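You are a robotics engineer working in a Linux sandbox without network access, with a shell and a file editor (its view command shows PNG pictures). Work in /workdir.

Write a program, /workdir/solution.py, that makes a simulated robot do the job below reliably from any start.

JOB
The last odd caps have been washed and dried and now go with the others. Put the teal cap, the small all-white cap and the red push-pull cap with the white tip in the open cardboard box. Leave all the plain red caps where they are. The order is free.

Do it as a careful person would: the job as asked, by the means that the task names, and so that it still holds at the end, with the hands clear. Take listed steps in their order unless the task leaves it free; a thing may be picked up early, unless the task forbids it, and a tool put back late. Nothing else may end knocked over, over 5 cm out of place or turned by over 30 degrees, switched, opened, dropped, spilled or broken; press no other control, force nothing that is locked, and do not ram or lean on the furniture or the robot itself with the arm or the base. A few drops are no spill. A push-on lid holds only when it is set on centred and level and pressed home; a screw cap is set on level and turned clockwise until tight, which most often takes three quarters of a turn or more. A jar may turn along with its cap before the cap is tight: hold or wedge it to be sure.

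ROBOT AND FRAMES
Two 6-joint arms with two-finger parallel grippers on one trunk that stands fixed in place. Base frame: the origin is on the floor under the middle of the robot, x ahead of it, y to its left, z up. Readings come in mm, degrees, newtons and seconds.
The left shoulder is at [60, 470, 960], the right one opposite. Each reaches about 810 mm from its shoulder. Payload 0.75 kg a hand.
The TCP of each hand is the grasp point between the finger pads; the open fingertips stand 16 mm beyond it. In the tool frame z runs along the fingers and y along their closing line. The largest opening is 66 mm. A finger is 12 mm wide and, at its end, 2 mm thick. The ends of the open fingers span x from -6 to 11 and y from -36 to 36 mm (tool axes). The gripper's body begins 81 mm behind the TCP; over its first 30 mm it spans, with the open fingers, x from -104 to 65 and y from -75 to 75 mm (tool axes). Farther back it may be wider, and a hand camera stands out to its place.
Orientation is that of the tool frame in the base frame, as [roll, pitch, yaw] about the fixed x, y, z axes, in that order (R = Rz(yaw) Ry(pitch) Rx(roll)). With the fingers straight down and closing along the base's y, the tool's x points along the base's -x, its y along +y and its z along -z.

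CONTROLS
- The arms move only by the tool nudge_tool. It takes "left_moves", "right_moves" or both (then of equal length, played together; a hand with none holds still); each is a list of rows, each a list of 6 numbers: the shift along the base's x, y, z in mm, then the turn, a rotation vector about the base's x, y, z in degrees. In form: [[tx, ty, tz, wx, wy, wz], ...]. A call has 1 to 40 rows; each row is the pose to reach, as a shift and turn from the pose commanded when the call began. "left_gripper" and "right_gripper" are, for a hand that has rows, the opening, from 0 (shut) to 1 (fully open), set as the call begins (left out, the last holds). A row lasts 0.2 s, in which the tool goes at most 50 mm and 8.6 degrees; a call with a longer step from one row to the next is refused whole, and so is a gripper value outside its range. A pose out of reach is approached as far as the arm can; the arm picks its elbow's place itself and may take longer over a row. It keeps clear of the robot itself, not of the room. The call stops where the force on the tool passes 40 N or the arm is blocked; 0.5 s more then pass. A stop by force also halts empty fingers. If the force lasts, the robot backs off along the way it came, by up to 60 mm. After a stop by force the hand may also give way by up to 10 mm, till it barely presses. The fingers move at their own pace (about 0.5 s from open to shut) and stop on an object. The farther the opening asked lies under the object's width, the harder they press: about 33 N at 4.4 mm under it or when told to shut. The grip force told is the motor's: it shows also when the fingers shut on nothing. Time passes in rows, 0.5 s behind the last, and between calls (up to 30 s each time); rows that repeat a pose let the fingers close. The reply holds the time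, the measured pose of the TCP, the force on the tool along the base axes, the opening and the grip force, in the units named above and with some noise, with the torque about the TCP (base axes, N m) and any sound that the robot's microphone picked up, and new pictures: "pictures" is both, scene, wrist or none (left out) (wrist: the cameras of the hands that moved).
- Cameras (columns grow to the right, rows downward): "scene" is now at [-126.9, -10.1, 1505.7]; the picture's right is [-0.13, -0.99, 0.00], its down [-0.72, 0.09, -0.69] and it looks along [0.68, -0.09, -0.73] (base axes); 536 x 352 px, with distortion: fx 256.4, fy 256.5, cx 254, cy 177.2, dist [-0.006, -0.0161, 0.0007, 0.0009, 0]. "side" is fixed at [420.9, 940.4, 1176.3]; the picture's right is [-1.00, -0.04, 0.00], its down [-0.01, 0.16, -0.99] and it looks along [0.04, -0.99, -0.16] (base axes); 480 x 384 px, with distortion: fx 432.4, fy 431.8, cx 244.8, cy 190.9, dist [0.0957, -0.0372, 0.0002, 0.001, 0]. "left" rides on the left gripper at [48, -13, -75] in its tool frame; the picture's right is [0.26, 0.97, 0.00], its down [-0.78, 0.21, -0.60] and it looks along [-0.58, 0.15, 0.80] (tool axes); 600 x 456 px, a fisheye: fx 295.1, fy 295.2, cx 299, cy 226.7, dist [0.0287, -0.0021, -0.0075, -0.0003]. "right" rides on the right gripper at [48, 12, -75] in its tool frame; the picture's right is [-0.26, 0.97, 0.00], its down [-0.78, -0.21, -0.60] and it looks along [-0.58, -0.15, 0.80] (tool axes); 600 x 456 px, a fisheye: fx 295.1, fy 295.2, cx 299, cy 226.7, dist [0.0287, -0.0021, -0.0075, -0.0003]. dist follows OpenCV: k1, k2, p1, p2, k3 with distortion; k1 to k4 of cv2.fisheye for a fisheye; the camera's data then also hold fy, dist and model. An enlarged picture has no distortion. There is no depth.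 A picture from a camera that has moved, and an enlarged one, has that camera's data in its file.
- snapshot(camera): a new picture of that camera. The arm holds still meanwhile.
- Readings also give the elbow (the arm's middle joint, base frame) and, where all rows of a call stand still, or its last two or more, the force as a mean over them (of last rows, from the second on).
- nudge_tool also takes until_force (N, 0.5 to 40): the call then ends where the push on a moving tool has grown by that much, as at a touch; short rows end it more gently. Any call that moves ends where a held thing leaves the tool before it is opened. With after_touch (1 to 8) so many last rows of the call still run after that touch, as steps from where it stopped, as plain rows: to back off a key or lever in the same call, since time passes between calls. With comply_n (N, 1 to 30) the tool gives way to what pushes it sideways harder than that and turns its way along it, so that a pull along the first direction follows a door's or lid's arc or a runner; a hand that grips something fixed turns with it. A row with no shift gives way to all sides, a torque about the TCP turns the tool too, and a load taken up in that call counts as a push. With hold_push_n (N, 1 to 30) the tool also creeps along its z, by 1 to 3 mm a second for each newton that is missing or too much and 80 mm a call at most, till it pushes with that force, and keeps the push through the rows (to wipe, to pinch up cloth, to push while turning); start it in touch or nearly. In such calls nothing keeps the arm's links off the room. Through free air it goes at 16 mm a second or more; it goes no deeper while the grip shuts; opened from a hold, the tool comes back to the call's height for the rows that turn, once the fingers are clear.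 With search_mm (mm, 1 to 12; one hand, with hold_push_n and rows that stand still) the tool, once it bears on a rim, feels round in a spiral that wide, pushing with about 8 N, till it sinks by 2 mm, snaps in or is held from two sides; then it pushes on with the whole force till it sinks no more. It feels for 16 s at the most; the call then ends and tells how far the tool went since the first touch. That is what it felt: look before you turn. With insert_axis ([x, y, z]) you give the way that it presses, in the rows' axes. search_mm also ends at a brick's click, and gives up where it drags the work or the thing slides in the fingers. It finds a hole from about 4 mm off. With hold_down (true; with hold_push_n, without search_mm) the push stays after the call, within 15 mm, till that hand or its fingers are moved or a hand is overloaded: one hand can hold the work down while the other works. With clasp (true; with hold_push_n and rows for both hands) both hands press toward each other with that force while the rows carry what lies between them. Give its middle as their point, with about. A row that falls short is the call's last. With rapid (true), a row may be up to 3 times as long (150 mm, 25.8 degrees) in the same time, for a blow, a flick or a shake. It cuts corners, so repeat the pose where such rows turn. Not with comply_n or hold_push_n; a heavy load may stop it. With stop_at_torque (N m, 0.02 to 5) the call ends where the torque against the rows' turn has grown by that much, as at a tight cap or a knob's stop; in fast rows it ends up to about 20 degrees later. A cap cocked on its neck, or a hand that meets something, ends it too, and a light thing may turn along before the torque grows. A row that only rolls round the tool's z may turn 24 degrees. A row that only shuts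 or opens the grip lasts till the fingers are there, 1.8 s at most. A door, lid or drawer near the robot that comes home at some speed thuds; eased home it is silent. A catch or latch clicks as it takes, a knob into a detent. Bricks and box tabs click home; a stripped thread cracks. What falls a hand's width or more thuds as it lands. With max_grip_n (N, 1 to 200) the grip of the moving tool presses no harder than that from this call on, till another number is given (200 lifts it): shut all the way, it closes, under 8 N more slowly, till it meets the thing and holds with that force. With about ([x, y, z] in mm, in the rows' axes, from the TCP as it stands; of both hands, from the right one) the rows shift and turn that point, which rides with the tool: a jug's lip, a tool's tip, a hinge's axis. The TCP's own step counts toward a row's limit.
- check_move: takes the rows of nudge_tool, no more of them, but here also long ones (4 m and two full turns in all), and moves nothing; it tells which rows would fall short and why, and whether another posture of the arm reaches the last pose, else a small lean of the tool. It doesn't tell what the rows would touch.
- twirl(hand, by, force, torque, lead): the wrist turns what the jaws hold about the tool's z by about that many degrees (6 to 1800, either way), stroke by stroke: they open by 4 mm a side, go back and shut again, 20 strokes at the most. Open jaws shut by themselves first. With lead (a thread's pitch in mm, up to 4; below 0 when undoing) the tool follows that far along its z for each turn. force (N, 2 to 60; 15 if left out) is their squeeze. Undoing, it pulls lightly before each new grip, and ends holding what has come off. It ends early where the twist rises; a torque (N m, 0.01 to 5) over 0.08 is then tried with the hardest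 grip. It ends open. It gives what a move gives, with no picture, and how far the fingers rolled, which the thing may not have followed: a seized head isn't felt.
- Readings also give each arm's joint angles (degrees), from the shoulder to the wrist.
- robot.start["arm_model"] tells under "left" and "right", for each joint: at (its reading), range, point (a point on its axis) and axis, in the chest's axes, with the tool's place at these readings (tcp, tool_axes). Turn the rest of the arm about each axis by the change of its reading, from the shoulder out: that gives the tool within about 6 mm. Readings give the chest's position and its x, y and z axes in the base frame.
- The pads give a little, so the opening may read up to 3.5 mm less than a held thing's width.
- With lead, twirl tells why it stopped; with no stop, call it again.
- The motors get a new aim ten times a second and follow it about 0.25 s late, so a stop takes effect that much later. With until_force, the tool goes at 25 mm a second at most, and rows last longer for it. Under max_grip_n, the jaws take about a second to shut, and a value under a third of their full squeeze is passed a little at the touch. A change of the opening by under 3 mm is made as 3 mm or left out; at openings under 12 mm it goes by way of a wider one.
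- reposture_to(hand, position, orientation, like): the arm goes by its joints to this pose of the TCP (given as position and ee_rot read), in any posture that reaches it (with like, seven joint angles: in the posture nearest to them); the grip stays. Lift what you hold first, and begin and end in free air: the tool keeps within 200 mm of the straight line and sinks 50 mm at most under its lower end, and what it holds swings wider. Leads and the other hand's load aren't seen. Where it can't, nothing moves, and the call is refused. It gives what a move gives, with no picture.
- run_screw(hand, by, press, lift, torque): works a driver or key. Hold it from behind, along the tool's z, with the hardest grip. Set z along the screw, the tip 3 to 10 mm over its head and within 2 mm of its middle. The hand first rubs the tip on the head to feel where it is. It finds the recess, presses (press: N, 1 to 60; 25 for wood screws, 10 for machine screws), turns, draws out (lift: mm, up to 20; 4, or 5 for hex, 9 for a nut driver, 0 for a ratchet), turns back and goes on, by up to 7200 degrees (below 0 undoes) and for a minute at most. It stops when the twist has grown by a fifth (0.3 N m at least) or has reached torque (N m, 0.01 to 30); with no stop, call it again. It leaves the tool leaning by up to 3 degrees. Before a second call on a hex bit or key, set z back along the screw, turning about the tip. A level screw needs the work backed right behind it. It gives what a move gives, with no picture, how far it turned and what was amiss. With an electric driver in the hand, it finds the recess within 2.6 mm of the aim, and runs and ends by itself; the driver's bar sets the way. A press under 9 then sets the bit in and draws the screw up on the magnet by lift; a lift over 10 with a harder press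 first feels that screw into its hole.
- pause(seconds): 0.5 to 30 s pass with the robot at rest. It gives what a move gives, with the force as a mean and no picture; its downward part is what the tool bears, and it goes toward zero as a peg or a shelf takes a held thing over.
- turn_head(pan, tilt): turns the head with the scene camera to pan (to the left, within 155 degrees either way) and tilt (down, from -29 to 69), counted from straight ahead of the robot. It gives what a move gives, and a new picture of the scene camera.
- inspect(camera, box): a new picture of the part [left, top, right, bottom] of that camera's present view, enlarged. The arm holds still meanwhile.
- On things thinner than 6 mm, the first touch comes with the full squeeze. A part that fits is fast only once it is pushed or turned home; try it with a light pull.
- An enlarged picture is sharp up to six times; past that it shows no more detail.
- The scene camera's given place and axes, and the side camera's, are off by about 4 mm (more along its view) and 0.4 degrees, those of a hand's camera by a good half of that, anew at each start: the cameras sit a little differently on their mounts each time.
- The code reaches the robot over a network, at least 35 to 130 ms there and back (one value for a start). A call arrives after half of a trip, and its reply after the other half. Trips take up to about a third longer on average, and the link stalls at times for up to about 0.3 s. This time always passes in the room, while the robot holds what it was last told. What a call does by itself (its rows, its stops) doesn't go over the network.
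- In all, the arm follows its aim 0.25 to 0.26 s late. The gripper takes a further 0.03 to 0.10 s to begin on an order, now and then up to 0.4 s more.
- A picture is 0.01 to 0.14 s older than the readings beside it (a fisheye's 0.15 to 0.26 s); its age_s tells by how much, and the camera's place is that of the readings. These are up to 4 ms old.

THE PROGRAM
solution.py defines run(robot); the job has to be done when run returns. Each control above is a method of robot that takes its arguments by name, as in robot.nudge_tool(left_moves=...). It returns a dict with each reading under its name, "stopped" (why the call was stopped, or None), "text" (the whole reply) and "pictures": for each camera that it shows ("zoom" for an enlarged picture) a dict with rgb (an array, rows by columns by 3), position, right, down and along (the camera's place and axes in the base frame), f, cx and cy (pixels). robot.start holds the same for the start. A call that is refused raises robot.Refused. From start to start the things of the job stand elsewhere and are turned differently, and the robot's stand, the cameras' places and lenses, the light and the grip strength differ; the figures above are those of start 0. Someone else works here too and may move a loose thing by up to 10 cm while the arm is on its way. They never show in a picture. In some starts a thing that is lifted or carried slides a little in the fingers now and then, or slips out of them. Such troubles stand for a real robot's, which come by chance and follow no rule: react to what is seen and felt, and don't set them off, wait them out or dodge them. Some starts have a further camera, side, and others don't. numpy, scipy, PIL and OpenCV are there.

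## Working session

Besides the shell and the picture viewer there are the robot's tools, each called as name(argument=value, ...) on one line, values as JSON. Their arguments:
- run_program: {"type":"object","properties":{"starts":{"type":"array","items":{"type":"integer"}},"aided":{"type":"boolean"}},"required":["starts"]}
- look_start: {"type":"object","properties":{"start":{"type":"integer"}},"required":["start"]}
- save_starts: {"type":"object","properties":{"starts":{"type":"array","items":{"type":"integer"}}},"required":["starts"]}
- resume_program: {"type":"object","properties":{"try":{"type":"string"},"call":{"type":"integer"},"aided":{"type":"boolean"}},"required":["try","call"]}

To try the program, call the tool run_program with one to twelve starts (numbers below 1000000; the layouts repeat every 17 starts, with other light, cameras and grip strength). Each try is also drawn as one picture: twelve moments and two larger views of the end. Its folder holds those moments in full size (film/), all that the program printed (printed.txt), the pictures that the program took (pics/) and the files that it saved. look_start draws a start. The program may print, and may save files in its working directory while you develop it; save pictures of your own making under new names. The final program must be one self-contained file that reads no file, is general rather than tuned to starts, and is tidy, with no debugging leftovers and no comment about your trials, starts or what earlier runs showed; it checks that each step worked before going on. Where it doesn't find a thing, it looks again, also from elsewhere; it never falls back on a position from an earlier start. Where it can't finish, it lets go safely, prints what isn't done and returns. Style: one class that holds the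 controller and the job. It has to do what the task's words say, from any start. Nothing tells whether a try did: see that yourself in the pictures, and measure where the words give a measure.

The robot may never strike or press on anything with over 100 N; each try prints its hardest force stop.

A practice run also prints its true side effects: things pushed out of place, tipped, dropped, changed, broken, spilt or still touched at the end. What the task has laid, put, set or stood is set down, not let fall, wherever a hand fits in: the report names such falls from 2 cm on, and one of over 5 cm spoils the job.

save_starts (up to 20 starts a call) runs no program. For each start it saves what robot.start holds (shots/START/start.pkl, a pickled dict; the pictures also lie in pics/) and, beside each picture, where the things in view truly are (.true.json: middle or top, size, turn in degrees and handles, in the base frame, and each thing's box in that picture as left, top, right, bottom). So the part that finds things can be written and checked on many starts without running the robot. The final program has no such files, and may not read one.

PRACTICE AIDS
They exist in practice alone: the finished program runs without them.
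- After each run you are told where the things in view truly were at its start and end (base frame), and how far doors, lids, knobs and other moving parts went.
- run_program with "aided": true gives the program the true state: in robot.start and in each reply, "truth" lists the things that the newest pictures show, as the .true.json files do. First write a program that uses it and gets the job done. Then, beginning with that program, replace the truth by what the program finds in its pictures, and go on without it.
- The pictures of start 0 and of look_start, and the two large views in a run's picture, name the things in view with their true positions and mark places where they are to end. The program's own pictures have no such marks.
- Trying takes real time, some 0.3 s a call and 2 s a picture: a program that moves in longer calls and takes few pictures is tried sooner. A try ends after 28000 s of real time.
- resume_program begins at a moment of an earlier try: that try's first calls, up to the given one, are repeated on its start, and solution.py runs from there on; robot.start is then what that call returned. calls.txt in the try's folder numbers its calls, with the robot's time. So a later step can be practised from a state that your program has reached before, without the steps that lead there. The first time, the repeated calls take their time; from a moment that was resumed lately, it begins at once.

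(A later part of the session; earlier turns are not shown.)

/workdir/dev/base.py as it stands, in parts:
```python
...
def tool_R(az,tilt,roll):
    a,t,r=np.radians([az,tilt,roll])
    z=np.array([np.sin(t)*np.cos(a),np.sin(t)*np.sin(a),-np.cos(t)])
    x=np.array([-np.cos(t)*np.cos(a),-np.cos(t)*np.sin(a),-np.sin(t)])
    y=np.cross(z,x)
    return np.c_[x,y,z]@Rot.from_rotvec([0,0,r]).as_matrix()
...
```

View /workdir/pics/a.png

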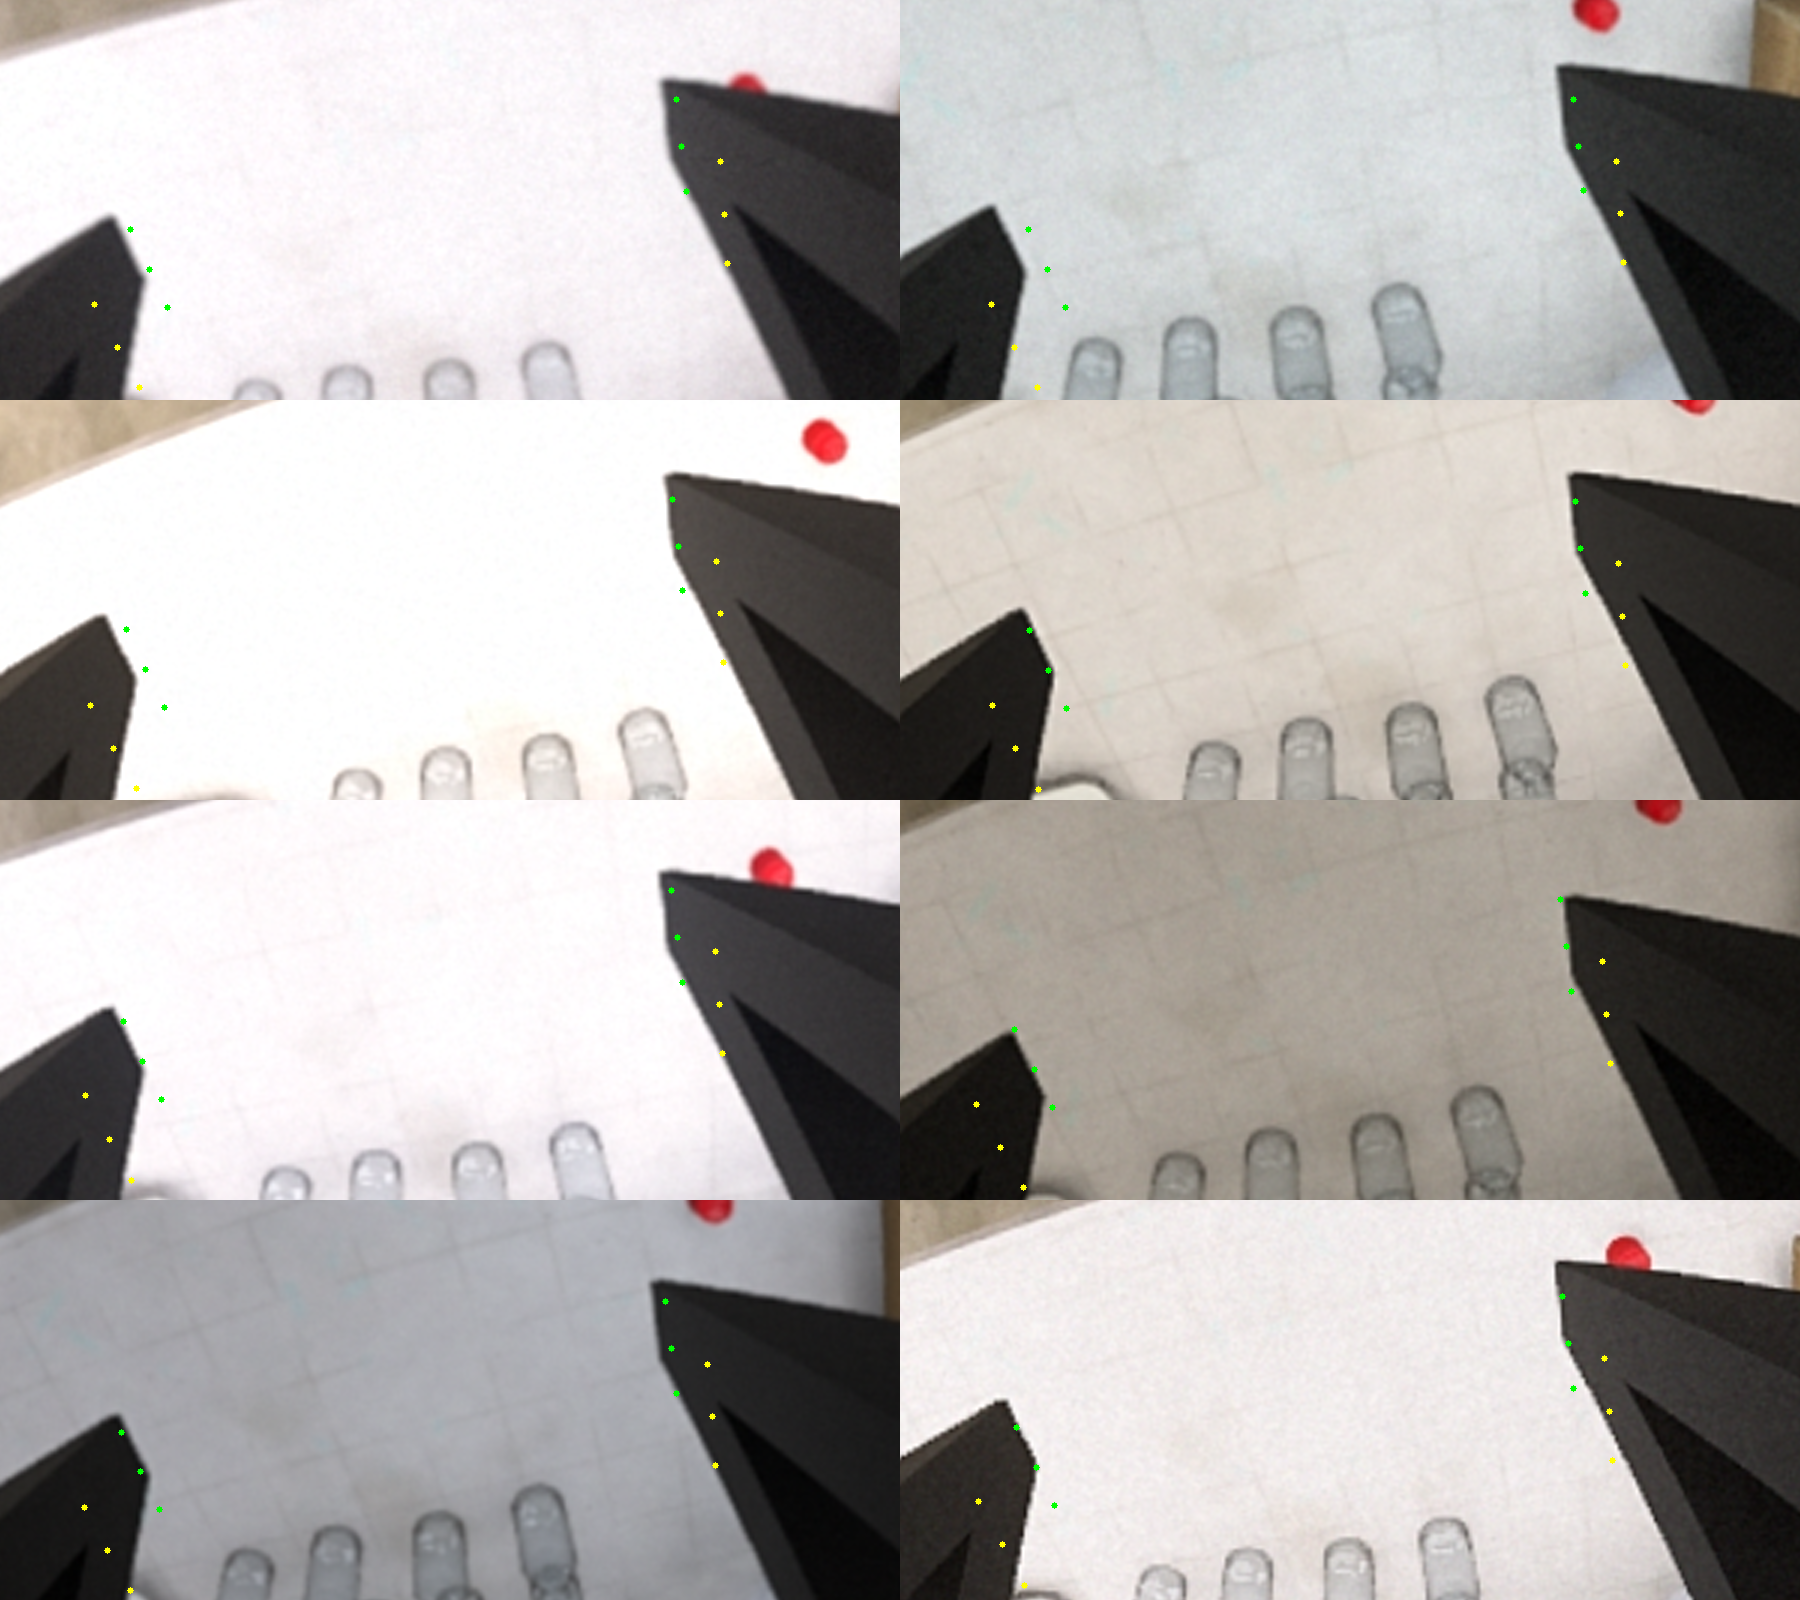

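```bash
cd /workdir && cat > dev/core.py <<'E'
from types import SimpleNamespace

import cv2
import numpy as np
from scipy.optimize import least_squares, minimize
from scipy.spatial.transform import Rotation

UP = np.array([0.0, 0.0, 1.0])
HANDS = {"left": 1, "right": -1}
WHITE, TEAL, PUSH_PULL, PLAIN = "all-white cap", "teal cap", "push-pull cap", "plain red cap"
WANTED = (WHITE, TEAL, PUSH_PULL)
SHAPES = {
    WHITE: [(0, 12), (16, 12)],
    TEAL: [(0, 13), (20, 13)],
    PLAIN: [(0, 13), (20, 13)],
    PUSH_PULL: [(0, 14), (20, 14), (25, 8), (38, 8)],
}
BOX_FOOT = np.array([[-99, 133, 0], [-113, -158, 0], [94, -160, 0], [107, 130, 0]], float)
BOX_RIM = np.array([[-75, 139, 288], [-91, -124, 290], [105, -135, 287], [117, 135, 287]], float)
BOX_HEIGHT = 295
JOINT_LOW = np.array([-120, -70, 32, -100, 18, -168])
JOINT_HIGH = np.array([120, 78, 160, 100, 122, 168])
PLAY = np.array([0.1, 0.95, 0.3, 0.0, 0.1, 0.0])
FOREARM_TO_TOOL = np.array([[0.0, 0.0, 1.0], [0.0, 1.0, 0.0], [-1.0, 0.0, 0.0]])
FINGER_BALLS = np.array([
    [2, 1, 12, 4], [4, 1, 12, 4], [-2, 2, 0, 5], [8, 2, 0, 5], [-6, 6, -15, 7], [12, 6, -15, 7],
    [-10, 11, -32, 10], [16, 11, -32, 10], [-12, 15, -50, 12], [21, 15, -50, 12], [2, 16, -66, 14]], float)
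BODY_BALLS = np.array(
    [[x, y, -85, 17] for x in (-18, 18) for y in (-32, 0, 32)]
    + [[x, y, -85, 15] for x in (-10, 10) for y in (-63, 63)]
    + [[52, y, -77, 14] for y in (-12, 12)]
    + [[x, y, z, 21] for x, z in ((-68, -119), (-91, -107)) for y in (-8, 8)]
    + [[0, 0, -120, 32], [-5, 0, -160, 38], [0, 0, -200, 36]], float)
PAD_X, TIP_Z, TIP_HALF = 3.0, 16.0, 5.0
FULL_OPENING = 66.0
TRUNK_CORNER = np.array([180.0, 835.0])


class CapPacker:
    def __init__(self, robot):
        self.robot = robot
        self.state = robot.start
        self.box = None
        self.caps = []
        self.arms = {}
        for hand in HANDS:
            model = robot.start["arm_model"][hand]
            shoulder, elbow, wrist = (np.array(model["point"][i]) for i in (1, 3, 5))
            self.arms[hand] = SimpleNamespace(
                shoulder=shoulder + robot.start["chest position"], upper=np.linalg.norm(elbow - shoulder),
                fore=np.linalg.norm(wrist - elbow), tool=np.linalg.norm(model["tcp"] - wrist))
            self.arms[hand].aim = self.joints_now(hand)
            self.arms[hand].heading = np.zeros(6)

    # Kinematics

    @staticmethod
    def tool_axes(azimuth, tilt, roll=0.0):
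        angles = np.stack(np.broadcast_arrays(azimuth, 180.0 - np.asarray(tilt), roll), -1)
        return Rotation.from_euler("ZYZ", angles, degrees=True).as_matrix()

    def joints(self, hand, points, axes):
        arm = self.arms[hand]
        points = np.reshape(points, (-1, 3))
        axes = np.broadcast_to(axes, (len(points), 3, 3))
        x, y, up = (points - arm.tool * axes[:, :, 2] - arm.shoulder).T
        out = np.hypot(x, y)
        span = np.hypot(out, up)
        cosine = (arm.upper ** 2 + span ** 2 - arm.fore ** 2) / (2 * arm.upper * span)
        upper = np.arctan2(up, out) + np.arccos(np.clip(cosine, -1, 1))
        fore = np.arctan2(up - arm.upper * np.sin(upper), out - arm.upper * np.cos(upper))
        yaw = np.arctan2(y, x)
        forearm = Rotation.from_euler("ZY", np.c_[yaw, -fore])
        wrist = (forearm.inv() * Rotation.from_matrix(axes @ FOREARM_TO_TOOL.T)).as_euler("XYX")
        return np.degrees(np.c_[yaw, np.pi / 2 - upper, upper - fore, wrist])

    def poses(self, hand, joints):
        arm = self.arms[hand]
        angles = np.radians(np.reshape(joints, (-1, 6)))
        yaw, upper = angles[:, 0], np.pi / 2 - angles[:, 1]
        forearm = Rotation.from_euler("ZY", np.c_[yaw, angles[:, 2] - upper])
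        elbows = arm.shoulder + Rotation.from_euler("ZY", np.c_[yaw, -upper]).apply([arm.upper, 0, 0])
        axes = (forearm * Rotation.from_euler("XYX", angles[:, 3:])).as_matrix() @ FOREARM_TO_TOOL
        return elbows + forearm.apply([arm.fore, 0, 0]) + arm.tool * axes[:, :, 2], axes, elbows

    def pose_now(self, hand):
        turn = Rotation.from_euler("xyz", self.state[hand + "_ee_rot"], degrees=True)
        return np.array(self.state[hand + "_position"], float), turn.as_matrix()

    def joints_now(self, hand):
        return self.joints(hand, *self.pose_now(hand))[0]

    # Motion

    def follow(self, hand, path, step=30.0, **options):
        arm = self.arms[hand]
        path = np.vstack([self.joints_now(hand), path])
        sag = arm.aim - path[0] - arm.heading * PLAY
        path = self.resample(hand, path, step)
        aims, farthest = [], path[0].copy()
        for joints in path[1:]:
            moved = joints - farthest
            arm.heading = np.where(np.abs(moved) > 0.1, np.sign(moved), arm.heading)
            farthest = np.where(moved * arm.heading > 0, joints, farthest)
            aims.append(joints + sag + arm.heading * PLAY)
        rows = []
        for before, after in zip([arm.aim] + aims, aims):
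            parts = int(self.lengths(hand, [before, after], 46.0)[0]) + 1
            rows += list(np.linspace(before, after, parts + 1)[1:])
        rows.append(rows[-1])
        for first in range(0, len(rows), 40):
            self.play(hand, rows[first:first + 40], **options)

    def lengths(self, hand, path, step):
        points, axes, _ = self.poses(hand, path)
        turns = Rotation.from_matrix(axes[1:] @ axes[:-1].transpose(0, 2, 1)).magnitude()
        shifts = np.linalg.norm(np.diff(points, axis=0), axis=1)
        return np.maximum(shifts / step, np.degrees(turns) / min(step / 4, 8.0))

    def resample(self, hand, path, step):
        along = np.r_[0, np.cumsum(self.lengths(hand, path, step) + 1e-6)]
        count = int(along[-1] * 1.2) + 2
        speed = np.minimum(np.minimum(np.arange(1, count + 1), np.arange(count, 0, -1)), 3)
        marks = np.r_[0, np.cumsum(speed)] / speed.sum() * along[-1]
        return np.stack([np.interp(marks, along, column) for column in path.T], 1)

    def play(self, hand, aims, **options):
        arm = self.arms[hand]
        points, axes, _ = self.poses(hand, [arm.aim] + list(aims))
        turns = Rotation.from_matrix(axes[1:] @ axes[0].T).as_rotvec(degrees=True)
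        rows = np.c_[points[1:] - points[0], turns].tolist()
        self.state = self.robot.nudge_tool(**{hand + "_moves": rows}, **options)
        arm.aim = aims[-1]
        if self.state["stopped"]:
            if "measured one" in self.state["stopped"]:
                arm.aim, arm.heading = self.joints_now(hand), np.zeros(6)
            raise RuntimeError(self.state["stopped"])

    def line(self, hand, start, end, axes):
        count = int(np.linalg.norm(end - start) / 15) + 2
        return self.joints(hand, np.linspace(start, end, count), axes)

    @staticmethod
    def sweep(start, end):
        return np.linspace(start, end, int(np.abs(end - start).max() / 2) + 2)

    def slide(self, hand, point, axes, step=30.0, within=None):
        for _ in range(4):
            self.follow(hand, self.line(hand, self.pose_now(hand)[0], point, axes)[1:], step)
            if within is None or np.linalg.norm(self.pose_now(hand)[0] - point) < within:
                return

    def set_opening(self, hand, width):
        self.play(hand, [self.arms[hand].aim] * 4, **{hand + "_gripper": min(width / FULL_OPENING, 1.0)})

    def swing(self, hand, point, axes, step=30.0):
        self.follow(hand, self.sweep(self.joints_now(hand), self.joints(hand, point, axes)[0])[1:], step)

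    def park(self, hand):
        point = self.arms[hand].shoulder + [240, 0, 210]
        if np.linalg.norm(self.pose_now(hand)[0] - point) > 50:
            self.swing(hand, point, self.tool_axes(0, 0))

    # Planning

    def box_to_base(self, points):
        return Rotation.from_euler("z", self.box[3], degrees=True).apply(points) + self.box[:3]

    def base_to_box(self, points):
        return (points - self.box[:3]) @ Rotation.from_euler("z", self.box[3], degrees=True).as_matrix()

    @staticmethod
    def outside_walls(points):
        distances = []
        for i in range(4):
            corners = np.array([BOX_FOOT[i - 1], BOX_FOOT[i], BOX_RIM[i], BOX_RIM[i - 1]])
            normal = np.cross(corners[2] - corners[0], corners[3] - corners[1])
            distances.append((points - corners.mean(0)) @ normal / np.linalg.norm(normal))
        return np.max(distances, axis=0)

    def clearance(self, hand, joints, opening, others=()):
        points, axes, elbows = self.poses(hand, joints)
        finger = FINGER_BALLS + [0, opening / 2, 0, 0]
        balls = np.vstack([finger, finger * [1, -1, 1, 1], BODY_BALLS])
        centres = points[:, None] + balls[:, :3] @ axes.transpose(0, 2, 1)
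        radii = balls[:, 3] + 0.08 * np.linalg.norm(balls[:, :3], axis=1)
        forearm = np.linspace(centres[:, -1], elbows, 8, axis=1)[:, 1:]
        centres, radii = np.concatenate([centres, forearm], 1), np.r_[radii, np.full(7, 45.0)]
        local = self.base_to_box(centres)
        wall = self.outside_walls(local)
        gaps = [np.hypot(np.maximum(np.maximum(wall - 3, -wall - 28), 0), np.maximum(local[..., 2] - BOX_HEIGHT, 0)),
                np.linalg.norm(np.maximum(centres[..., [0, 2]] - TRUNK_CORNER, 0), axis=-1),
                local[..., 2] + np.where(np.arange(len(radii)) < 2 * len(finger), 100, 0)]
        for cap in others:
            height, radius = SHAPES[cap.kind][-1][0], SHAPES[cap.kind][0][1]
            offset = centres - cap.middle
            along = np.abs(offset @ cap.axis)
            across = np.linalg.norm(np.cross(offset, cap.axis), axis=-1)
            gaps.append(np.hypot(np.maximum(across - radius, 0), np.maximum(along - height / 2, 0)) + 5)
        reachable = np.all((joints > JOINT_LOW) & (joints < JOINT_HIGH), axis=1)
        return np.where(reachable, (np.min(gaps, axis=0) - radii).min(1), -np.inf)

    def travel_height(self):
        return self.box[2] + BOX_HEIGHT + 65

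    @staticmethod
    def grasp_point(cap, axes, tip_height=4.0):
        (_, radius), (body, _) = SHAPES[cap.kind][:2]
        length = SHAPES[cap.kind][-1][0]
        if abs(cap.axis[2]) > 0.7:
            table = cap.middle[2] - length / 2
            spot = np.r_[cap.middle[:2], table + min(body - 4, 13)]
        else:
            table = cap.middle[2] - radius
            spot = cap.middle + cap.axis * (body - length) / 2
        across, along = axes[..., 0], axes[..., 2]
        height = table + tip_height - TIP_Z * along[..., 2] + TIP_HALF * np.abs(across[..., 2])
        return spot + ((height - spot[2]) / along[..., 2])[..., None] * along - PAD_X * across

    def plan_grasp(self, cap):
        others = [other for other in self.caps if other is not cap]
        azimuth, tilt = (grid.ravel() for grid in np.meshgrid(np.arange(-120, 121, 10), np.arange(5, 51, 5)))
        axes = self.tool_axes(azimuth, tilt)
        grasp = self.grasp_point(cap, axes)
        hover = grasp - 80 * axes[:, :, 2]
        stations = [grasp - back * axes[:, :, 2] for back in (20, 40, 60)]
        for foot in (grasp, hover):
            stations += [foot + share * (self.travel_height() - foot[:, 2:]) * UP for share in (0, .1, .3, .5, .7, .85, 1)]
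        opening = 2 * SHAPES[cap.kind][0][1] + 22
        best = None
        for hand in HANDS:
            release = self.plan_release(hand)
            if release is None:
                continue
            joints = np.array([self.joints(hand, points, axes) for points in stations])
            room = self.clearance(hand, joints.reshape(-1, 6), opening, others).reshape(len(stations), -1).min(0)
            skew = np.degrees(np.arcsin(np.abs(axes[:, :, 1] @ cap.axis))) * (abs(cap.axis[2]) < 0.7)
            merit = (np.minimum(room, 18) - 0.15 * np.abs(tilt - 25) - 0.03 * np.abs(joints[3, :, 3]) - 0.4 * skew
                     - 0.1 * np.maximum(55 - joints[:, :, 2].min(0), 0) - 0.04 * (release.point[2] - self.box[2]))
            i = np.argmax(merit)
            if room[i] > 0 and (best is None or merit[i] > best.merit):
                best = SimpleNamespace(hand=hand, axes=axes[i], opening=opening, merit=merit[i], room=room[i],
                                       info=(int(azimuth[i]), int(tilt[i]), joints[3, i].round()))
        return best

    def plan_release(self, hand):
        spot = self.box_to_base(self.free_spot(hand))
        towards = spot - self.arms[hand].shoulder
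        grids = np.meshgrid(np.arange(-30, 31, 15) + np.degrees(np.arctan2(towards[1], towards[0])),
                            np.arange(20, 86, 5), np.arange(-90, 121, 10) + self.box[2] + BOX_HEIGHT)
        azimuth, tilt, height = (grid.ravel() for grid in grids)
        axes = self.tool_axes(azimuth, tilt)
        points = np.c_[np.tile(spot[:2], (len(tilt), 1)), height] - axes @ [PAD_X, 0, 8]
        above = np.c_[points[:, :2], np.maximum(points[:, 2] + 20, self.travel_height())]
        room = np.minimum(*(self.clearance(hand, self.joints(hand, p, axes), 46) for p in (points, above)))
        i = np.argmax(np.where(room > 15, 0.2 * np.minimum(room, 40) - height, -np.inf))
        if room[i] <= 15:
            return None
        return SimpleNamespace(point=points[i], above=above[i], axes=axes[i], spot=spot, info=(round(azimuth[i]), int(tilt[i]), room[i]))

    def plan_view(self, hand):
        middle = self.box_to_base(BOX_RIM.mean(0))
        towards = middle - self.arms[hand].shoulder
        bearing = np.arctan2(towards[1], towards[0])
        grids = np.meshgrid(np.arange(0, 121, 15), np.arange(40, 71, 5), np.arange(70, 131, 15))
        back, tilt, height = (grid.ravel() for grid in grids)
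        axes = self.tool_axes(np.degrees(bearing), tilt, -160 * HANDS[hand])
        points = middle + np.c_[-back * np.cos(bearing), -back * np.sin(bearing), height]
        room = self.clearance(hand, self.joints(hand, points, axes), FULL_OPENING)
        i = np.argmax(np.where(room > 25, -back - 1.5 * tilt - 0.2 * height, -np.inf))
        return (points[i], axes[i]) if room[i] > 25 else None

    def free_spot(self, hand):
        return np.array([-25.0, 75.0, 0.0])
E
python3 - <<'E'
import sys,time; sys.path.insert(0,'/workdir/dev')
import os; os.chdir('/workdir')
from core import *
import pickle,json
np.set_printoptions(precision=1,suppress=True,linewidth=170)
K={'brown bottle cap':WHITE,'washed bottle cap':TEAL,'push-pull cap':PUSH_PULL}
from base import tool_R
print(np.abs(CapPacker.tool_axes(30,20,50)-tool_R(30,20,50)).max())
for s in range(17):
    d=pickle.load(open(f'shots/{s}/start.pkl','rb'))
    c=CapPacker(SimpleNamespace(start=d))
    th={t['name']:t for cam in d['pictures'] for t in json.load(open(f'shots/{s}/pics/000_{cam}.true.json'))['things']}
    c.box=np.r_[th['cardboard box']['centre'][:2],720,0]
    c.caps=[SimpleNamespace(kind=K[n],middle=np.array(th[n]['centre']),axis=UP) for n in K]
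    c.caps.append(SimpleNamespace(kind=PLAIN,middle=c.box[:3]+[-121,-275,10],axis=UP))
    t=time.time()
    print(s,c.box,[(h,(r:=c.plan_release(h)) and (r.point,r.info),(v:=c.plan_view(h)) and (v[0]-c.box[:3],int(np.degrees(np.arccos(-v[1][2,2]))))) for h in HANDS])
    for cap in c.caps[:3]:
        g=c.plan_grasp(cap); print('    ',cap.kind,cap.middle,g and (g.hand,round(g.room,1),g.info))
print(time.time()-t)
E
```

```text
2.220446049250313e-16
0 [601.   5. 720.   0.] [('left', (array([ 572.1,   81.6, 1042.4]), (-22, 50, np.float64(15.36954298310874))), (array([ -9.1,  22.9, 358. ]), 54)), ('right', None, (array([  2.6,  -6. , 403. ]), 70))]
     all-white cap [430.  90. 728.] ('left', np.float64(22.5), (-20, 30, array([-52.,  53.,  86.,  47.,  21., -73.])))
     teal cap [392. -48. 730.] ('left', np.float64(33.4), (-40, 35, array([-61.,  64.,  66.,  36.,  21., -51.])))
     push-pull cap [ 447. -105.  739.] None
1 [551.   5. 720.   0.] [('left', (array([ 522.8,   81.5, 1042.8]), (-25, 45, np.float64(15.56650564830688))), (array([ 14. ,   3.8, 373. ]), 54)), ('right', (array([ 522.1,   75.4, 1071.1]), (50, 65, np.float64(20.018619116921414))), (array([ 14. ,   3.8, 388. ]), 60))]
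     all-white cap [380.  90. 728.] ('left', np.float64(22.6), (10, 30, array([ -61.,   55.,   82.,   45.,   42., -105.])))
     teal cap [ 362. -133.  730.] ('right', np.float64(21.8), (10, 30, array([ 58.,  46., 102., -66.,  24., 108.])))
     push-pull cap [383. -77. 739.] ('right', np.float64(17.8), (-20, 35, array([ 64.,  60.,  73., -46.,  52., 115.])))
2 [551.   5. 720.   0.] [('left', (array([ 522.8,   81.5, 1042.8]), (-25, 45, np.float64(15.565701440060959))), (array([ 14. ,   3.8, 373. ]), 55)), ('right', (array([ 522.1,   75.4, 1071.1]), (50, 65, np.float64(20.018619116921187))), (array([ 14. ,   3.8, 388. ]), 60))]
     all-white cap [380.  90. 728.] ('left', np.float64(23.4), (0, 30, array([ -60.,   53.,   87.,   50.,   35., -100.])))
     teal cap [394. -29. 730.] ('left', np.float64(13.2), (-40, 35, array([-60.,  61.,  71.,  39.,  18., -54.])))
     push-pull cap [379. -80. 739.] ('right', np.float64(19.0), (20, 35, array([ 59.,  51.,  94., -75.,  22., 107.])))
3 [601.   5. 720.   0.] [('left', (array([ 572.1,   81.6, 1042.4]), (-22, 50, np.float64(15.369739118947056))), (array([ -9.1,  22.9, 358. ]), 55)), ('right', None, (array([  2.6,  -6. , 403. ]), 70))]
     all-white cap [430.  90. 728.] ('left', np.float64(22.5), (-20, 30, array([-52.,  53.,  86.,  47.,  21., -73.])))
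     teal cap [384. -29. 730.] ('left', np.float64(41.0), (-60, 30, array([-56.,  61.,  70.,  -5.,  19.,   8.])))
     push-pull cap [ 400. -106.  739.] ('left', np.float64(4.1), (-40, 50, array([-65.,  71.,  58.,  79.,  19., -95.])))
4 [551.   5. 720.   0.] [('left', (array([ 522.8,   81.5, 1042.8]), (-25, 45, np.float64(15.568271966744689))), (array([ 14. ,   3.8, 373. ]), 54)), ('right', (array([ 522.1,   75.4, 1071.1]), (50, 65, np.float64(20.018619116921414))), (array([ 14. ,   3.8, 388. ]), 60))]
     all-white cap [380.  90. 728.] ('left', np.float64(22.6), (10, 30, array([ -61.,   55.,   82.,   45.,   42., -105.])))
     teal cap [ 403. -105.  730.] ('right', np.float64(2.3), (0, 35, array([ 58.,  53.,  89., -62.,  34., 110.])))
     push-pull cap [338. -99. 739.] ('right', np.float64(32.4), (-20, 25, array([ 64.,  53.,  85., -36.,  46., 110.])))
5 [601.   5. 720.   0.] [('left', (array([ 572.1,   81.6, 1042.4]), (-22, 50, np.float64(15.36973911894702))), (array([ -9.1,  22.9, 358. ]), 55)), ('right', None, (array([  2.6,  -6. , 403. ]), 70))]
     all-white cap [430.  90. 728.] ('left', np.float64(22.5), (-20, 30, array([-52.,  53.,  86.,  47.,  21., -73.])))
     teal cap [453. -29. 730.] ('left', np.float64(17.2), (-30, 45, array([-58.,  66.,  66.,  72.,  20., -91.])))
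     push-pull cap [ 412. -117.  739.] None
6 [601. -45. 720.   0.] [('left', (array([ 571.6,   32.1, 1052. ]), (-25, 55, np.float64(23.828038814960575))), (array([-30.1,  44.4, 358. ]), 54)), ('right', (array([ 570.8,   27.1, 1061.1]), (29, 65, np.float64(16.848753395433974))), (array([  2.1,  -5.4, 373. ]), 54))]
     all-white cap [430.  40. 728.] ('left', np.float64(22.7), (-30, 30, array([-53.,  57.,  77.,  34.,  21., -52.])))
     teal cap [ 395. -118.  730.] ('right', np.float64(37.0), (50, 20, array([46., 48., 93.,  4., 19., -8.])))
     push-pull cap [447. -72. 739.] ('right', np.float64(14.4), (20, 40, array([ 53.,  56.,  85., -81.,  21., 107.])))
7 [601.   5. 720.   0.] [('left', (array([ 572.1,   81.6, 1042.4]), (-22, 50, np.float64(15.3689364063632))), (array([ -9.1,  22.9, 358. ]), 55)), ('right', None, (array([  2.6,  -6. , 403. ]), 70))]
     all-white cap [430.  90. 728.] ('left', np.float64(22.5), (-20, 30, array([-52.,  53.,  86.,  47.,  21., -73.])))
     teal cap [ 443. -124.  730.] None
     push-pull cap [402. -76. 739.] ('left', np.float64(17.2), (-80, 45, array([-52.,  68.,  62., -67.,  21.,  87.])))
8 [601.   5. 720.   0.] [('left', (array([ 572.1,   81.6, 1042.4]), (-22, 50, np.float64(15.36852566990147))), (array([ -9.1,  22.9, 358. ]), 54)), ('right', None, (array([  2.6,  -6. , 403. ]), 70))]
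     all-white cap [430.  90. 728.] ('left', np.float64(22.5), (-20, 30, array([-52.,  53.,  86.,  47.,  21., -73.])))
     teal cap [382. -94. 730.] ('left', np.float64(17.2), (-80, 45, array([-55.,  68.,  61., -65.,  19.,  83.])))
     push-pull cap [ 457. -124.  739.] None
9 [551.   5. 720.   0.] [('left', (array([ 522.8,   81.5, 1042.8]), (-25, 45, np.float64(15.567467094164062))), (array([ 14. ,   3.8, 373. ]), 55)), ('right', (array([ 522.1,   75.4, 1071.1]), (50, 65, np.float64(20.01861911692187))), (array([ 14. ,   3.8, 388. ]), 60))]
     all-white cap [380.  90. 728.] ('left', np.float64(23.4), (0, 30, array([ -60.,   53.,   87.,   50.,   35., -100.])))
     teal cap [356. -23. 730.] ('right', np.float64(25.5), (60, 25, array([56., 54., 83.,  6., 18., -9.])))
     push-pull cap [ 403. -137.  739.] ('right', np.float64(17.2), (-10, 45, array([ 61.,  55.,  93., -75.,  44., 133.])))
10 [551.   5. 720.   0.] [('left', (array([ 522.8,   81.5, 1042.8]), (-25, 45, np.float64(15.565701440060984))), (array([ 14. ,   3.8, 373. ]), 55)), ('right', (array([ 522.1,   75.4, 1071.1]), (50, 65, np.float64(20.018619116921414))), (array([ 14. ,   3.8, 388. ]), 60))]
     all-white cap [380.  90. 728.] ('left', np.float64(22.6), (10, 30, array([ -61.,   55.,   82.,   45.,   42., -105.])))
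     teal cap [347. -80. 730.] ('right', np.float64(20.6), (30, 25, array([ 58.,  48.,  95., -40.,  18.,  64.])))
     push-pull cap [ 396. -125.  739.] ('right', np.float64(14.2), (-30, 40, array([ 62.,  60.,  78., -50.,  57., 126.])))
11 [551. -45. 720.   0.] [('left', (array([ 522.9,   31.7, 1042.8]), (-28, 45, np.float64(15.589850605016142))), (array([ 14. ,   3.8, 403. ]), 70)), ('right', (array([ 520.8,   28.4, 1051.6]), (17, 60, np.float64(23.169781209793168))), (array([ 14. ,   3.8, 358. ]), 45))]
     all-white cap [380.  40. 728.] ('left', np.float64(16.3), (-50, 25, array([-54.,  53.,  83.,   5.,  18.,  -9.])))
     teal cap [336. -72. 730.] ('right', np.float64(19.3), (90, 20, array([ 50.,  50.,  89.,  28.,  28., -63.])))
     push-pull cap [ 335. -121.  739.] ('right', np.float64(21.5), (90, 25, array([ 44.,  45., 102.,  51.,  23., -92.])))
12 [601.   5. 720.   0.] [('left', (array([ 572.1,   81.6, 1042.4]), (-22, 50, np.float64(15.368525669901189))), (array([ -9.1,  22.9, 358. ]), 54)), ('right', None, (array([  2.6,  -6. , 403. ]), 70))]
     all-white cap [430.  90. 728.] ('left', np.float64(22.5), (-20, 30, array([-52.,  53.,  86.,  47.,  21., -74.])))
     teal cap [418. -52. 730.] ('left', np.float64(17.2), (-30, 45, array([-63.,  67.,  65.,  70.,  24., -93.])))
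     push-pull cap [ 393. -134.  739.] None
13 [601.  55. 720.   0.] [('left', (array([ 573. ,  131.9, 1042.8]), (-33, 45, np.float64(15.29398167341078))), (array([  1.9,  12.7, 358. ]), 50)), ('right', None, (array([-29.4, -37.6, 373. ]), 60))]
     all-white cap [430. 140. 728.] ('left', np.float64(22.6), (10, 30, array([ -52.,   53.,   86.,   49.,   36., -102.])))
     teal cap [444.   1. 730.] ('left', np.float64(14.8), (-30, 40, array([-56.,  62.,  72.,  62.,  19., -82.])))
     push-pull cap [392. -49. 739.] ('left', np.float64(29.9), (-40, 35, array([-61.,  64.,  66.,  35.,  21., -51.])))
14 [551. -45. 720.   0.] [('left', (array([ 522.9,   31.7, 1042.8]), (-28, 45, np.float64(15.589406625498945))), (array([ 14. ,   3.8, 403. ]), 70)), ('right', (array([ 520.8,   28.4, 1051.6]), (17, 60, np.float64(23.169353629530175))), (array([ 14. ,   3.8, 358. ]), 45))]
     all-white cap [380.  40. 728.] ('left', np.float64(16.3), (-50, 25, array([-54.,  53.,  83.,   5.,  18.,  -9.])))
     teal cap [ 394. -187.  730.] ('right', np.float64(7.5), (10, 35, array([ 50.,  45., 110., -98.,  22., 133.])))
     push-pull cap [ 344. -128.  739.] ('right', np.float64(37.4), (-30, 25, array([ 61.,  52.,  87., -35.,  47., 117.])))
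15 [551.   5. 720.   0.] [('left', (array([ 522.8,   81.5, 1042.8]), (-25, 45, np.float64(15.568428613293811))), (array([ 14. ,   3.8, 373. ]), 54)), ('right', (array([ 522.1,   75.4, 1071.1]), (50, 65, np.float64(20.018619116921187))), (array([  3.1,  -6.6, 358. ]), 50))]
     all-white cap [380.  90. 728.] ('left', np.float64(23.4), (0, 30, array([ -60.,   53.,   87.,   50.,   35., -100.])))
     teal cap [346. -82. 730.] ('left', np.float64(25.3), (-50, 35, array([-65.,  64.,  65.,  28.,  19., -39.])))
     push-pull cap [ 355. -131.  739.] ('right', np.float64(18.9), (-60, 20, array([ 57.,  56.,  76., -21.,  59., 129.])))
16 [601. -45. 720.   0.] [('left', (array([ 571.6,   32.1, 1052. ]), (-25, 55, np.float64(23.828404235977647))), (array([-30.1,  44.4, 358. ]), 54)), ('right', (array([ 570.8,   27.1, 1061.1]), (29, 65, np.float64(16.845219026696604))), (array([  2.1,  -5.4, 373. ]), 54))]
     all-white cap [430.  40. 728.] ('left', np.float64(22.7), (-30, 30, array([-53.,  57.,  77.,  34.,  21., -52.])))
     teal cap [386. -92. 730.] ('right', np.float64(21.3), (40, 20, array([ 51.,  50.,  89., -10.,  22.,  19.])))
     push-pull cap [ 446. -117.  739.] ('right', np.float64(14.9), (-10, 40, array([ 56.,  58.,  81., -63.,  41., 115.])))
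0.6851210594177246
```

```bash
cd /workdir && python3 - <<'E'
import re
s=open('dev/core.py').read()
s=s.replace("JOINT_LOW = np.array([-120, -70, 32, -100, 18, -168])\nJOINT_HIGH = np.array([120, 78, 160, 100, 122, 168])",
"JOINT_LOW = np.array([-120, -70, 22, -130, 12, -168])\nJOINT_HIGH = np.array([120, 78, 160, 130, 122, 168])")
i=s.index("    def plan_release"); j=s.index("    def plan_view")
s=s[:i]+'''    def plan_release(self, hand):
        for wanted_room in (50, 42, 34, 26, 0):
            spot = self.free_spot(hand, wanted_room)
            if spot is None:
                continue
            towards = spot - self.arms[hand].shoulder
            grids = np.meshgrid(np.arange(-30, 31, 15) + np.degrees(np.arctan2(towards[1], towards[0])),
                                np.arange(20, 76, 5), np.arange(-60, 101, 8) + self.box[2] + BOX_HEIGHT)
            azimuth, tilt, height = (grid.ravel() for grid in grids)
            axes = self.tool_axes(azimuth, tilt)
            points = np.c_[np.tile(spot[:2], (len(tilt), 1)), height] - axes @ [PAD_X, 0, 8]
            above = np.c_[points[:, :2], np.maximum(points[:, 2] + 10, self.travel_height())]
            low, high = self.joints(hand, points, axes), self.joints(hand, above, axes)
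            room = np.minimum(self.clearance(hand, low, 46), self.clearance(hand, high, 46))
            merit = np.where(room > 12, 0.5 * np.minimum(room, 30) - height - np.maximum(35 - high[:, 2], 0), -np.inf)
            i = np.argmax(merit)
            if room[i] > 12:
                return SimpleNamespace(point=points[i], above=above[i], axes=axes[i], spot=spot, room=wanted_room,
                                       info=(round(azimuth[i]), int(tilt[i]), round(room[i]), round(high[i, 2]), wanted_room))
        return None

'''+s[j:]
i=s.index("    def free_spot")
s=s[:i]+'''    def free_spot(self, hand, wanted_room):
        spots = np.mgrid[-120:121:5, -160:161:5, 200:201].reshape(3, -1).T
        spots = spots[self.outside_walls(spots) < -48]
        room = np.linalg.norm(spots[:, None, :2] - self.taken, axis=-1).min(1, initial=100)
        spots = self.box_to_base(spots[room >= wanted_room])
        if len(spots) == 0:
            return None
        return spots[np.argmin(np.linalg.norm(spots - self.arms[hand].shoulder, axis=1) + 0.8 * np.linalg.norm(spots[:, :2] - self.box[:2], axis=1))]
'''
s=s.replace("        self.caps = []\n","        self.caps = []\n        self.taken = np.zeros((0, 2))\n")
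s=s.replace("- 0.04 * (release.point[2] - self.box[2]))","+ 0.1 * release.room\n                     - 0.15 * np.maximum(25 - joints[:, :, 4].min(0), 0) - 0.04 * (release.point[2] - self.box[2]))")
open('dev/core.py','w').write(s)
E
cat > dev/plantest.py <<'E'
import sys,time; sys.path.insert(0,'/workdir/dev')
import os; os.chdir('/workdir')
from core import *
import pickle,json
np.set_printoptions(precision=1,suppress=True,linewidth=170)
K={'brown bottle cap':WHITE,'washed bottle cap':TEAL,'push-pull cap':PUSH_PULL}
for s in range(17):
    d=pickle.load(open(f'shots/{s}/start.pkl','rb'))
    c=CapPacker(SimpleNamespace(start=d))
    c.taken=np.mgrid[-75:90:10,-140:-3:8].reshape(2,-1).T
    th={t['name']:t for cam in d['pictures'] for t in json.load(open(f'shots/{s}/pics/000_{cam}.true.json'))['things']}
    c.box=np.r_[th['cardboard box']['centre'][:2],720,0]
    c.caps=[SimpleNamespace(kind=K[n],middle=np.array(th[n]['centre']),axis=UP) for n in K]
    c.caps.append(SimpleNamespace(kind=PLAIN,middle=c.box[:3]+[-121,-275,10],axis=UP))
    t=time.time()
    print(s,c.box[:2],[(h,(r:=c.plan_release(h)) and (r.point-c.box[:3],r.info)) for h in HANDS])
    for cap in c.caps[:3]:
        g=c.plan_grasp(cap); print('    ',cap.kind,cap.middle,g and (g.hand,round(float(g.room),1),g.info))
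print(time.time()-t)
E
python3 dev/plantest.py
```

```text
0 [601.   5.] [('left', (array([-39.8,  50.8, 322. ]), (-9, 55, 14, 42, 50))), ('right', (array([-40.1,  46.9, 329.1]), (31, 65, 12, 28, 50)))]
     all-white cap [430.  90. 728.] ('left', 23.0, (-10, 30, array([-53.,  55.,  83.,  48.,  28., -83.])))
     teal cap [392. -48. 730.] ('right', 25.6, (50, 25, array([52., 54., 83., -3., 18.,  5.])))
     push-pull cap [ 447. -105.  739.] ('right', 18.4, (20, 40, array([ 51.,  53.,  92., -95.,  19., 119.])))
1 [551.   5.] [('left', (array([-38.5,  55.7, 322.8]), (-12, 45, 15, 46, 50))), ('right', (array([-40.7,  48. , 329.1]), (19, 65, 19, 34, 50)))]
     all-white cap [380.  90. 728.] ('left', 22.6, (10, 30, array([ -61.,   55.,   82.,   45.,   42., -105.])))
     teal cap [ 362. -133.  730.] ('right', 21.8, (10, 30, array([ 58.,  46., 102., -66.,  24., 108.])))
     push-pull cap [383. -77. 739.] ('right', 17.8, (-20, 35, array([ 64.,  60.,  73., -46.,  52., 115.])))
2 [551.   5.] [('left', (array([-38.5,  55.7, 322.8]), (-12, 45, 15, 46, 50))), ('right', (array([-40.7,  48.1, 329.1]), (19, 65, 19, 34, 50)))]
     all-white cap [380.  90. 728.] ('left', 23.4, (0, 30, array([ -60.,   53.,   87.,   50.,   35., -100.])))
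     teal cap [394. -29. 730.] ('left', 14.7, (-40, 40, array([-61.,  61.,  75.,  66.,  14., -81.])))
     push-pull cap [379. -80. 739.] ('right', 19.0, (20, 35, array([ 59.,  51.,  94., -75.,  22., 107.])))
3 [601.   5.] [('left', (array([-39.8,  50.8, 322. ]), (-9, 55, 14, 42, 50))), ('right', (array([-40.1,  46.9, 329.1]), (31, 65, 12, 28, 50)))]
     all-white cap [430.  90. 728.] ('left', 23.0, (-10, 30, array([-53.,  55.,  83.,  48.,  28., -83.])))
     teal cap [384. -29. 730.] ('right', 17.6, (30, 25, array([ 58.,  56.,  78., -27.,  26.,  50.])))
     push-pull cap [ 400. -106.  739.] ('right', 29.2, (0, 25, array([ 55.,  53.,  85., -39.,  33.,  86.])))
4 [551.   5.] [('left', (array([-38.5,  55.7, 322.8]), (-12, 45, 15, 46, 50))), ('right', (array([-40.7,  48. , 329.1]), (19, 65, 19, 34, 50)))]
     all-white cap [380.  90. 728.] ('left', 22.6, (10, 30, array([ -61.,   55.,   82.,   45.,   42., -105.])))
     teal cap [ 403. -105.  730.] ('right', 2.3, (0, 35, array([ 58.,  53.,  89., -62.,  34., 110.])))
     push-pull cap [338. -99. 739.] ('right', 32.4, (-20, 25, array([ 64.,  53.,  85., -36.,  46., 110.])))
5 [601.   5.] [('left', (array([-39.8,  50.8, 322. ]), (-9, 55, 14, 42, 50))), ('right', (array([-40.1,  46.9, 329.1]), (31, 65, 12, 28, 50)))]
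     all-white cap [430.  90. 728.] ('left', 23.0, (-10, 30, array([-53.,  55.,  83.,  48.,  28., -83.])))
     teal cap [453. -29. 730.] ('right', 19.4, (0, 40, array([ 59.,  66.,  63., -55.,  42.,  99.])))
     push-pull cap [ 412. -117.  739.] ('right', 17.4, (50, 20, array([ 44.,  50.,  89.,   5.,  21., -10.])))
6 [601. -45.] [('left', (array([-39.3,  57.2, 322. ]), (-27, 55, 13, 38, 50))), ('right', (array([-39.8,  47.4, 329.6]), (28, 60, 20, 41, 50)))]
     all-white cap [430.  40. 728.] ('left', 25.3, (-50, 30, array([-49.,  57.,  79.,  -2.,  15.,   2.])))
     teal cap [ 395. -118.  730.] ('right', 32.4, (-10, 25, array([ 56.,  53.,  85., -39.,  38.,  96.])))
     push-pull cap [447. -72. 739.] ('right', 14.4, (20, 40, array([ 53.,  56.,  85., -81.,  21., 107.])))
7 [601.   5.] [('left', (array([-39.8,  50.8, 322. ]), (-9, 55, 14, 42, 50))), ('right', (array([-40.1,  46.9, 329.1]), (31, 65, 12, 29, 50)))]
     all-white cap [430.  90. 728.] ('left', 23.0, (-10, 30, array([-53.,  55.,  83.,  48.,  28., -83.])))
     teal cap [ 443. -124.  730.] ('right', 9.3, (60, 45, array([  35.,   52.,  100.,  129.,   22., -149.])))
     push-pull cap [402. -76. 739.] ('right', 23.4, (20, 25, array([ 54.,  53.,  84., -33.,  26.,  63.])))
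8 [601.   5.] [('left', (array([-39.8,  50.8, 322. ]), (-9, 55, 14, 42, 50))), ('right', (array([-40.1,  46.9, 329.1]), (31, 65, 12, 28, 50)))]
     all-white cap [430.  90. 728.] ('left', 23.0, (-10, 30, array([-53.,  55.,  83.,  48.,  28., -83.])))
     teal cap [382. -94. 730.] ('right', 47.7, (0, 25, array([ 58.,  53.,  85., -39.,  35.,  89.])))
     push-pull cap [ 457. -124.  739.] ('right', 10.2, (0, 40, array([ 53.,  56.,  87., -73.,  32., 115.])))
9 [551.   5.] [('left', (array([-38.5,  55.7, 322.8]), (-12, 45, 15, 46, 50))), ('right', (array([-40.7,  48. , 329.1]), (19, 65, 19, 34, 50)))]
     all-white cap [380.  90. 728.] ('left', 23.4, (0, 30, array([ -60.,   53.,   87.,   50.,   35., -100.])))
     teal cap [356. -23. 730.] ('right', 25.5, (60, 25, array([56., 54., 83.,  6., 18., -9.])))
     push-pull cap [ 403. -137.  739.] ('right', 17.2, (-10, 45, array([ 61.,  55.,  93., -75.,  44., 133.])))
10 [551.   5.] [('left', (array([-38.5,  55.7, 322.8]), (-12, 45, 15, 46, 50))), ('right', (array([-40.7,  48.1, 329.1]), (19, 65, 19, 34, 50)))]
     all-white cap [380.  90. 728.] ('left', 22.6, (10, 30, array([ -61.,   55.,   82.,   45.,   42., -105.])))
     teal cap [347. -80. 730.] ('right', 33.6, (0, 25, array([ 63.,  52.,  87., -40.,  36.,  94.])))
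     push-pull cap [ 396. -125.  739.] ('right', 14.2, (-30, 40, array([ 62.,  60.,  78., -50.,  57., 126.])))
11 [551. -45.] [('left', (array([-39.1,  66.1, 322.4]), (-15, 50, 14, 41, 50))), ('right', (array([-39.6,  48.7, 322. ]), (16, 55, 13, 40, 50)))]
     all-white cap [380.  40. 728.] ('left', 22.5, (-20, 30, array([-60.,  55.,  82.,  46.,  27., -80.])))
     teal cap [336. -72. 730.] ('right', 19.3, (90, 20, array([ 50.,  50.,  89.,  28.,  28., -63.])))
     push-pull cap [ 335. -121.  739.] ('right', 22.2, (90, 20, array([ 46.,  46.,  99.,  35.,  25., -75.])))
12 [601.   5.] [('left', (array([-39.8,  50.8, 322. ]), (-9, 55, 14, 42, 50))), ('right', (array([-40.1,  46.9, 329.1]), (31, 65, 12, 28, 50)))]
     all-white cap [430.  90. 728.] ('left', 23.0, (-10, 30, array([-53.,  55.,  83.,  48.,  28., -83.])))
     teal cap [418. -52. 730.] ('right', 16.1, (50, 25, array([49., 55., 79.,  1., 20., -1.])))
     push-pull cap [ 393. -134.  739.] ('right', 34.3, (-20, 25, array([ 55.,  53.,  85., -38.,  42., 104.])))
13 [601.  55.] [('left', (array([-38.5,  50.4, 322.8]), (-6, 45, 16, 41, 50))), ('right', (array([-39.6,  44.8, 360. ]), (49, 75, 13, 22, 50)))]
     all-white cap [430. 140. 728.] ('left', 22.6, (10, 30, array([ -52.,   53.,   86.,   49.,   36., -102.])))
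     teal cap [444.   1. 730.] ('left', 14.8, (-30, 40, array([-56.,  62.,  72.,  62.,  19., -82.])))
     push-pull cap [392. -49. 739.] ('right', 45.2, (50, 25, array([52., 53., 83., -3., 18.,  5.])))
14 [551. -45.] [('left', (array([-39.1,  66.1, 322.4]), (-15, 50, 14, 41, 50))), ('right', (array([-39.6,  48.7, 322. ]), (16, 55, 13, 40, 50)))]
     all-white cap [380.  40. 728.] ('left', 22.5, (-20, 30, array([-60.,  55.,  82.,  46.,  27., -80.])))
     teal cap [ 394. -187.  730.] ('right', 7.5, (10, 35, array([ 50.,  45., 110., -98.,  22., 133.])))
     push-pull cap [ 344. -128.  739.] ('right', 37.4, (-30, 25, array([ 61.,  52.,  87., -35.,  47., 117.])))
15 [551.   5.] [('left', (array([-38.5,  55.7, 322.8]), (-12, 45, 15, 46, 50))), ('right', (array([-40.7,  48.1, 329.1]), (19, 65, 19, 34, 50)))]
     all-white cap [380.  90. 728.] ('left', 23.4, (0, 30, array([ -60.,   53.,   87.,   50.,   35., -100.])))
     teal cap [346. -82. 730.] ('right', 21.4, (-40, 25, array([ 64.,  60.,  70., -28.,  60., 120.])))
     push-pull cap [ 355. -131.  739.] ('right', 18.9, (-60, 20, array([ 57.,  56.,  76., -21.,  59., 129.])))
16 [601. -45.] [('left', (array([-39.3,  57.2, 322. ]), (-27, 55, 13, 38, 50))), ('right', (array([-39.8,  47.4, 329.6]), (28, 60, 20, 41, 50)))]
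     all-white cap [430.  40. 728.] ('left', 25.3, (-50, 30, array([-49.,  57.,  79.,  -2.,  14.,   2.])))
     teal cap [386. -92. 730.] ('right', 38.0, (10, 25, array([ 56.,  52.,  87., -39.,  29.,  79.])))
     push-pull cap [ 446. -117.  739.] ('right', 14.9, (-10, 40, array([ 56.,  58.,  81., -63.,  41., 115.])))
0.6928250789642334
```

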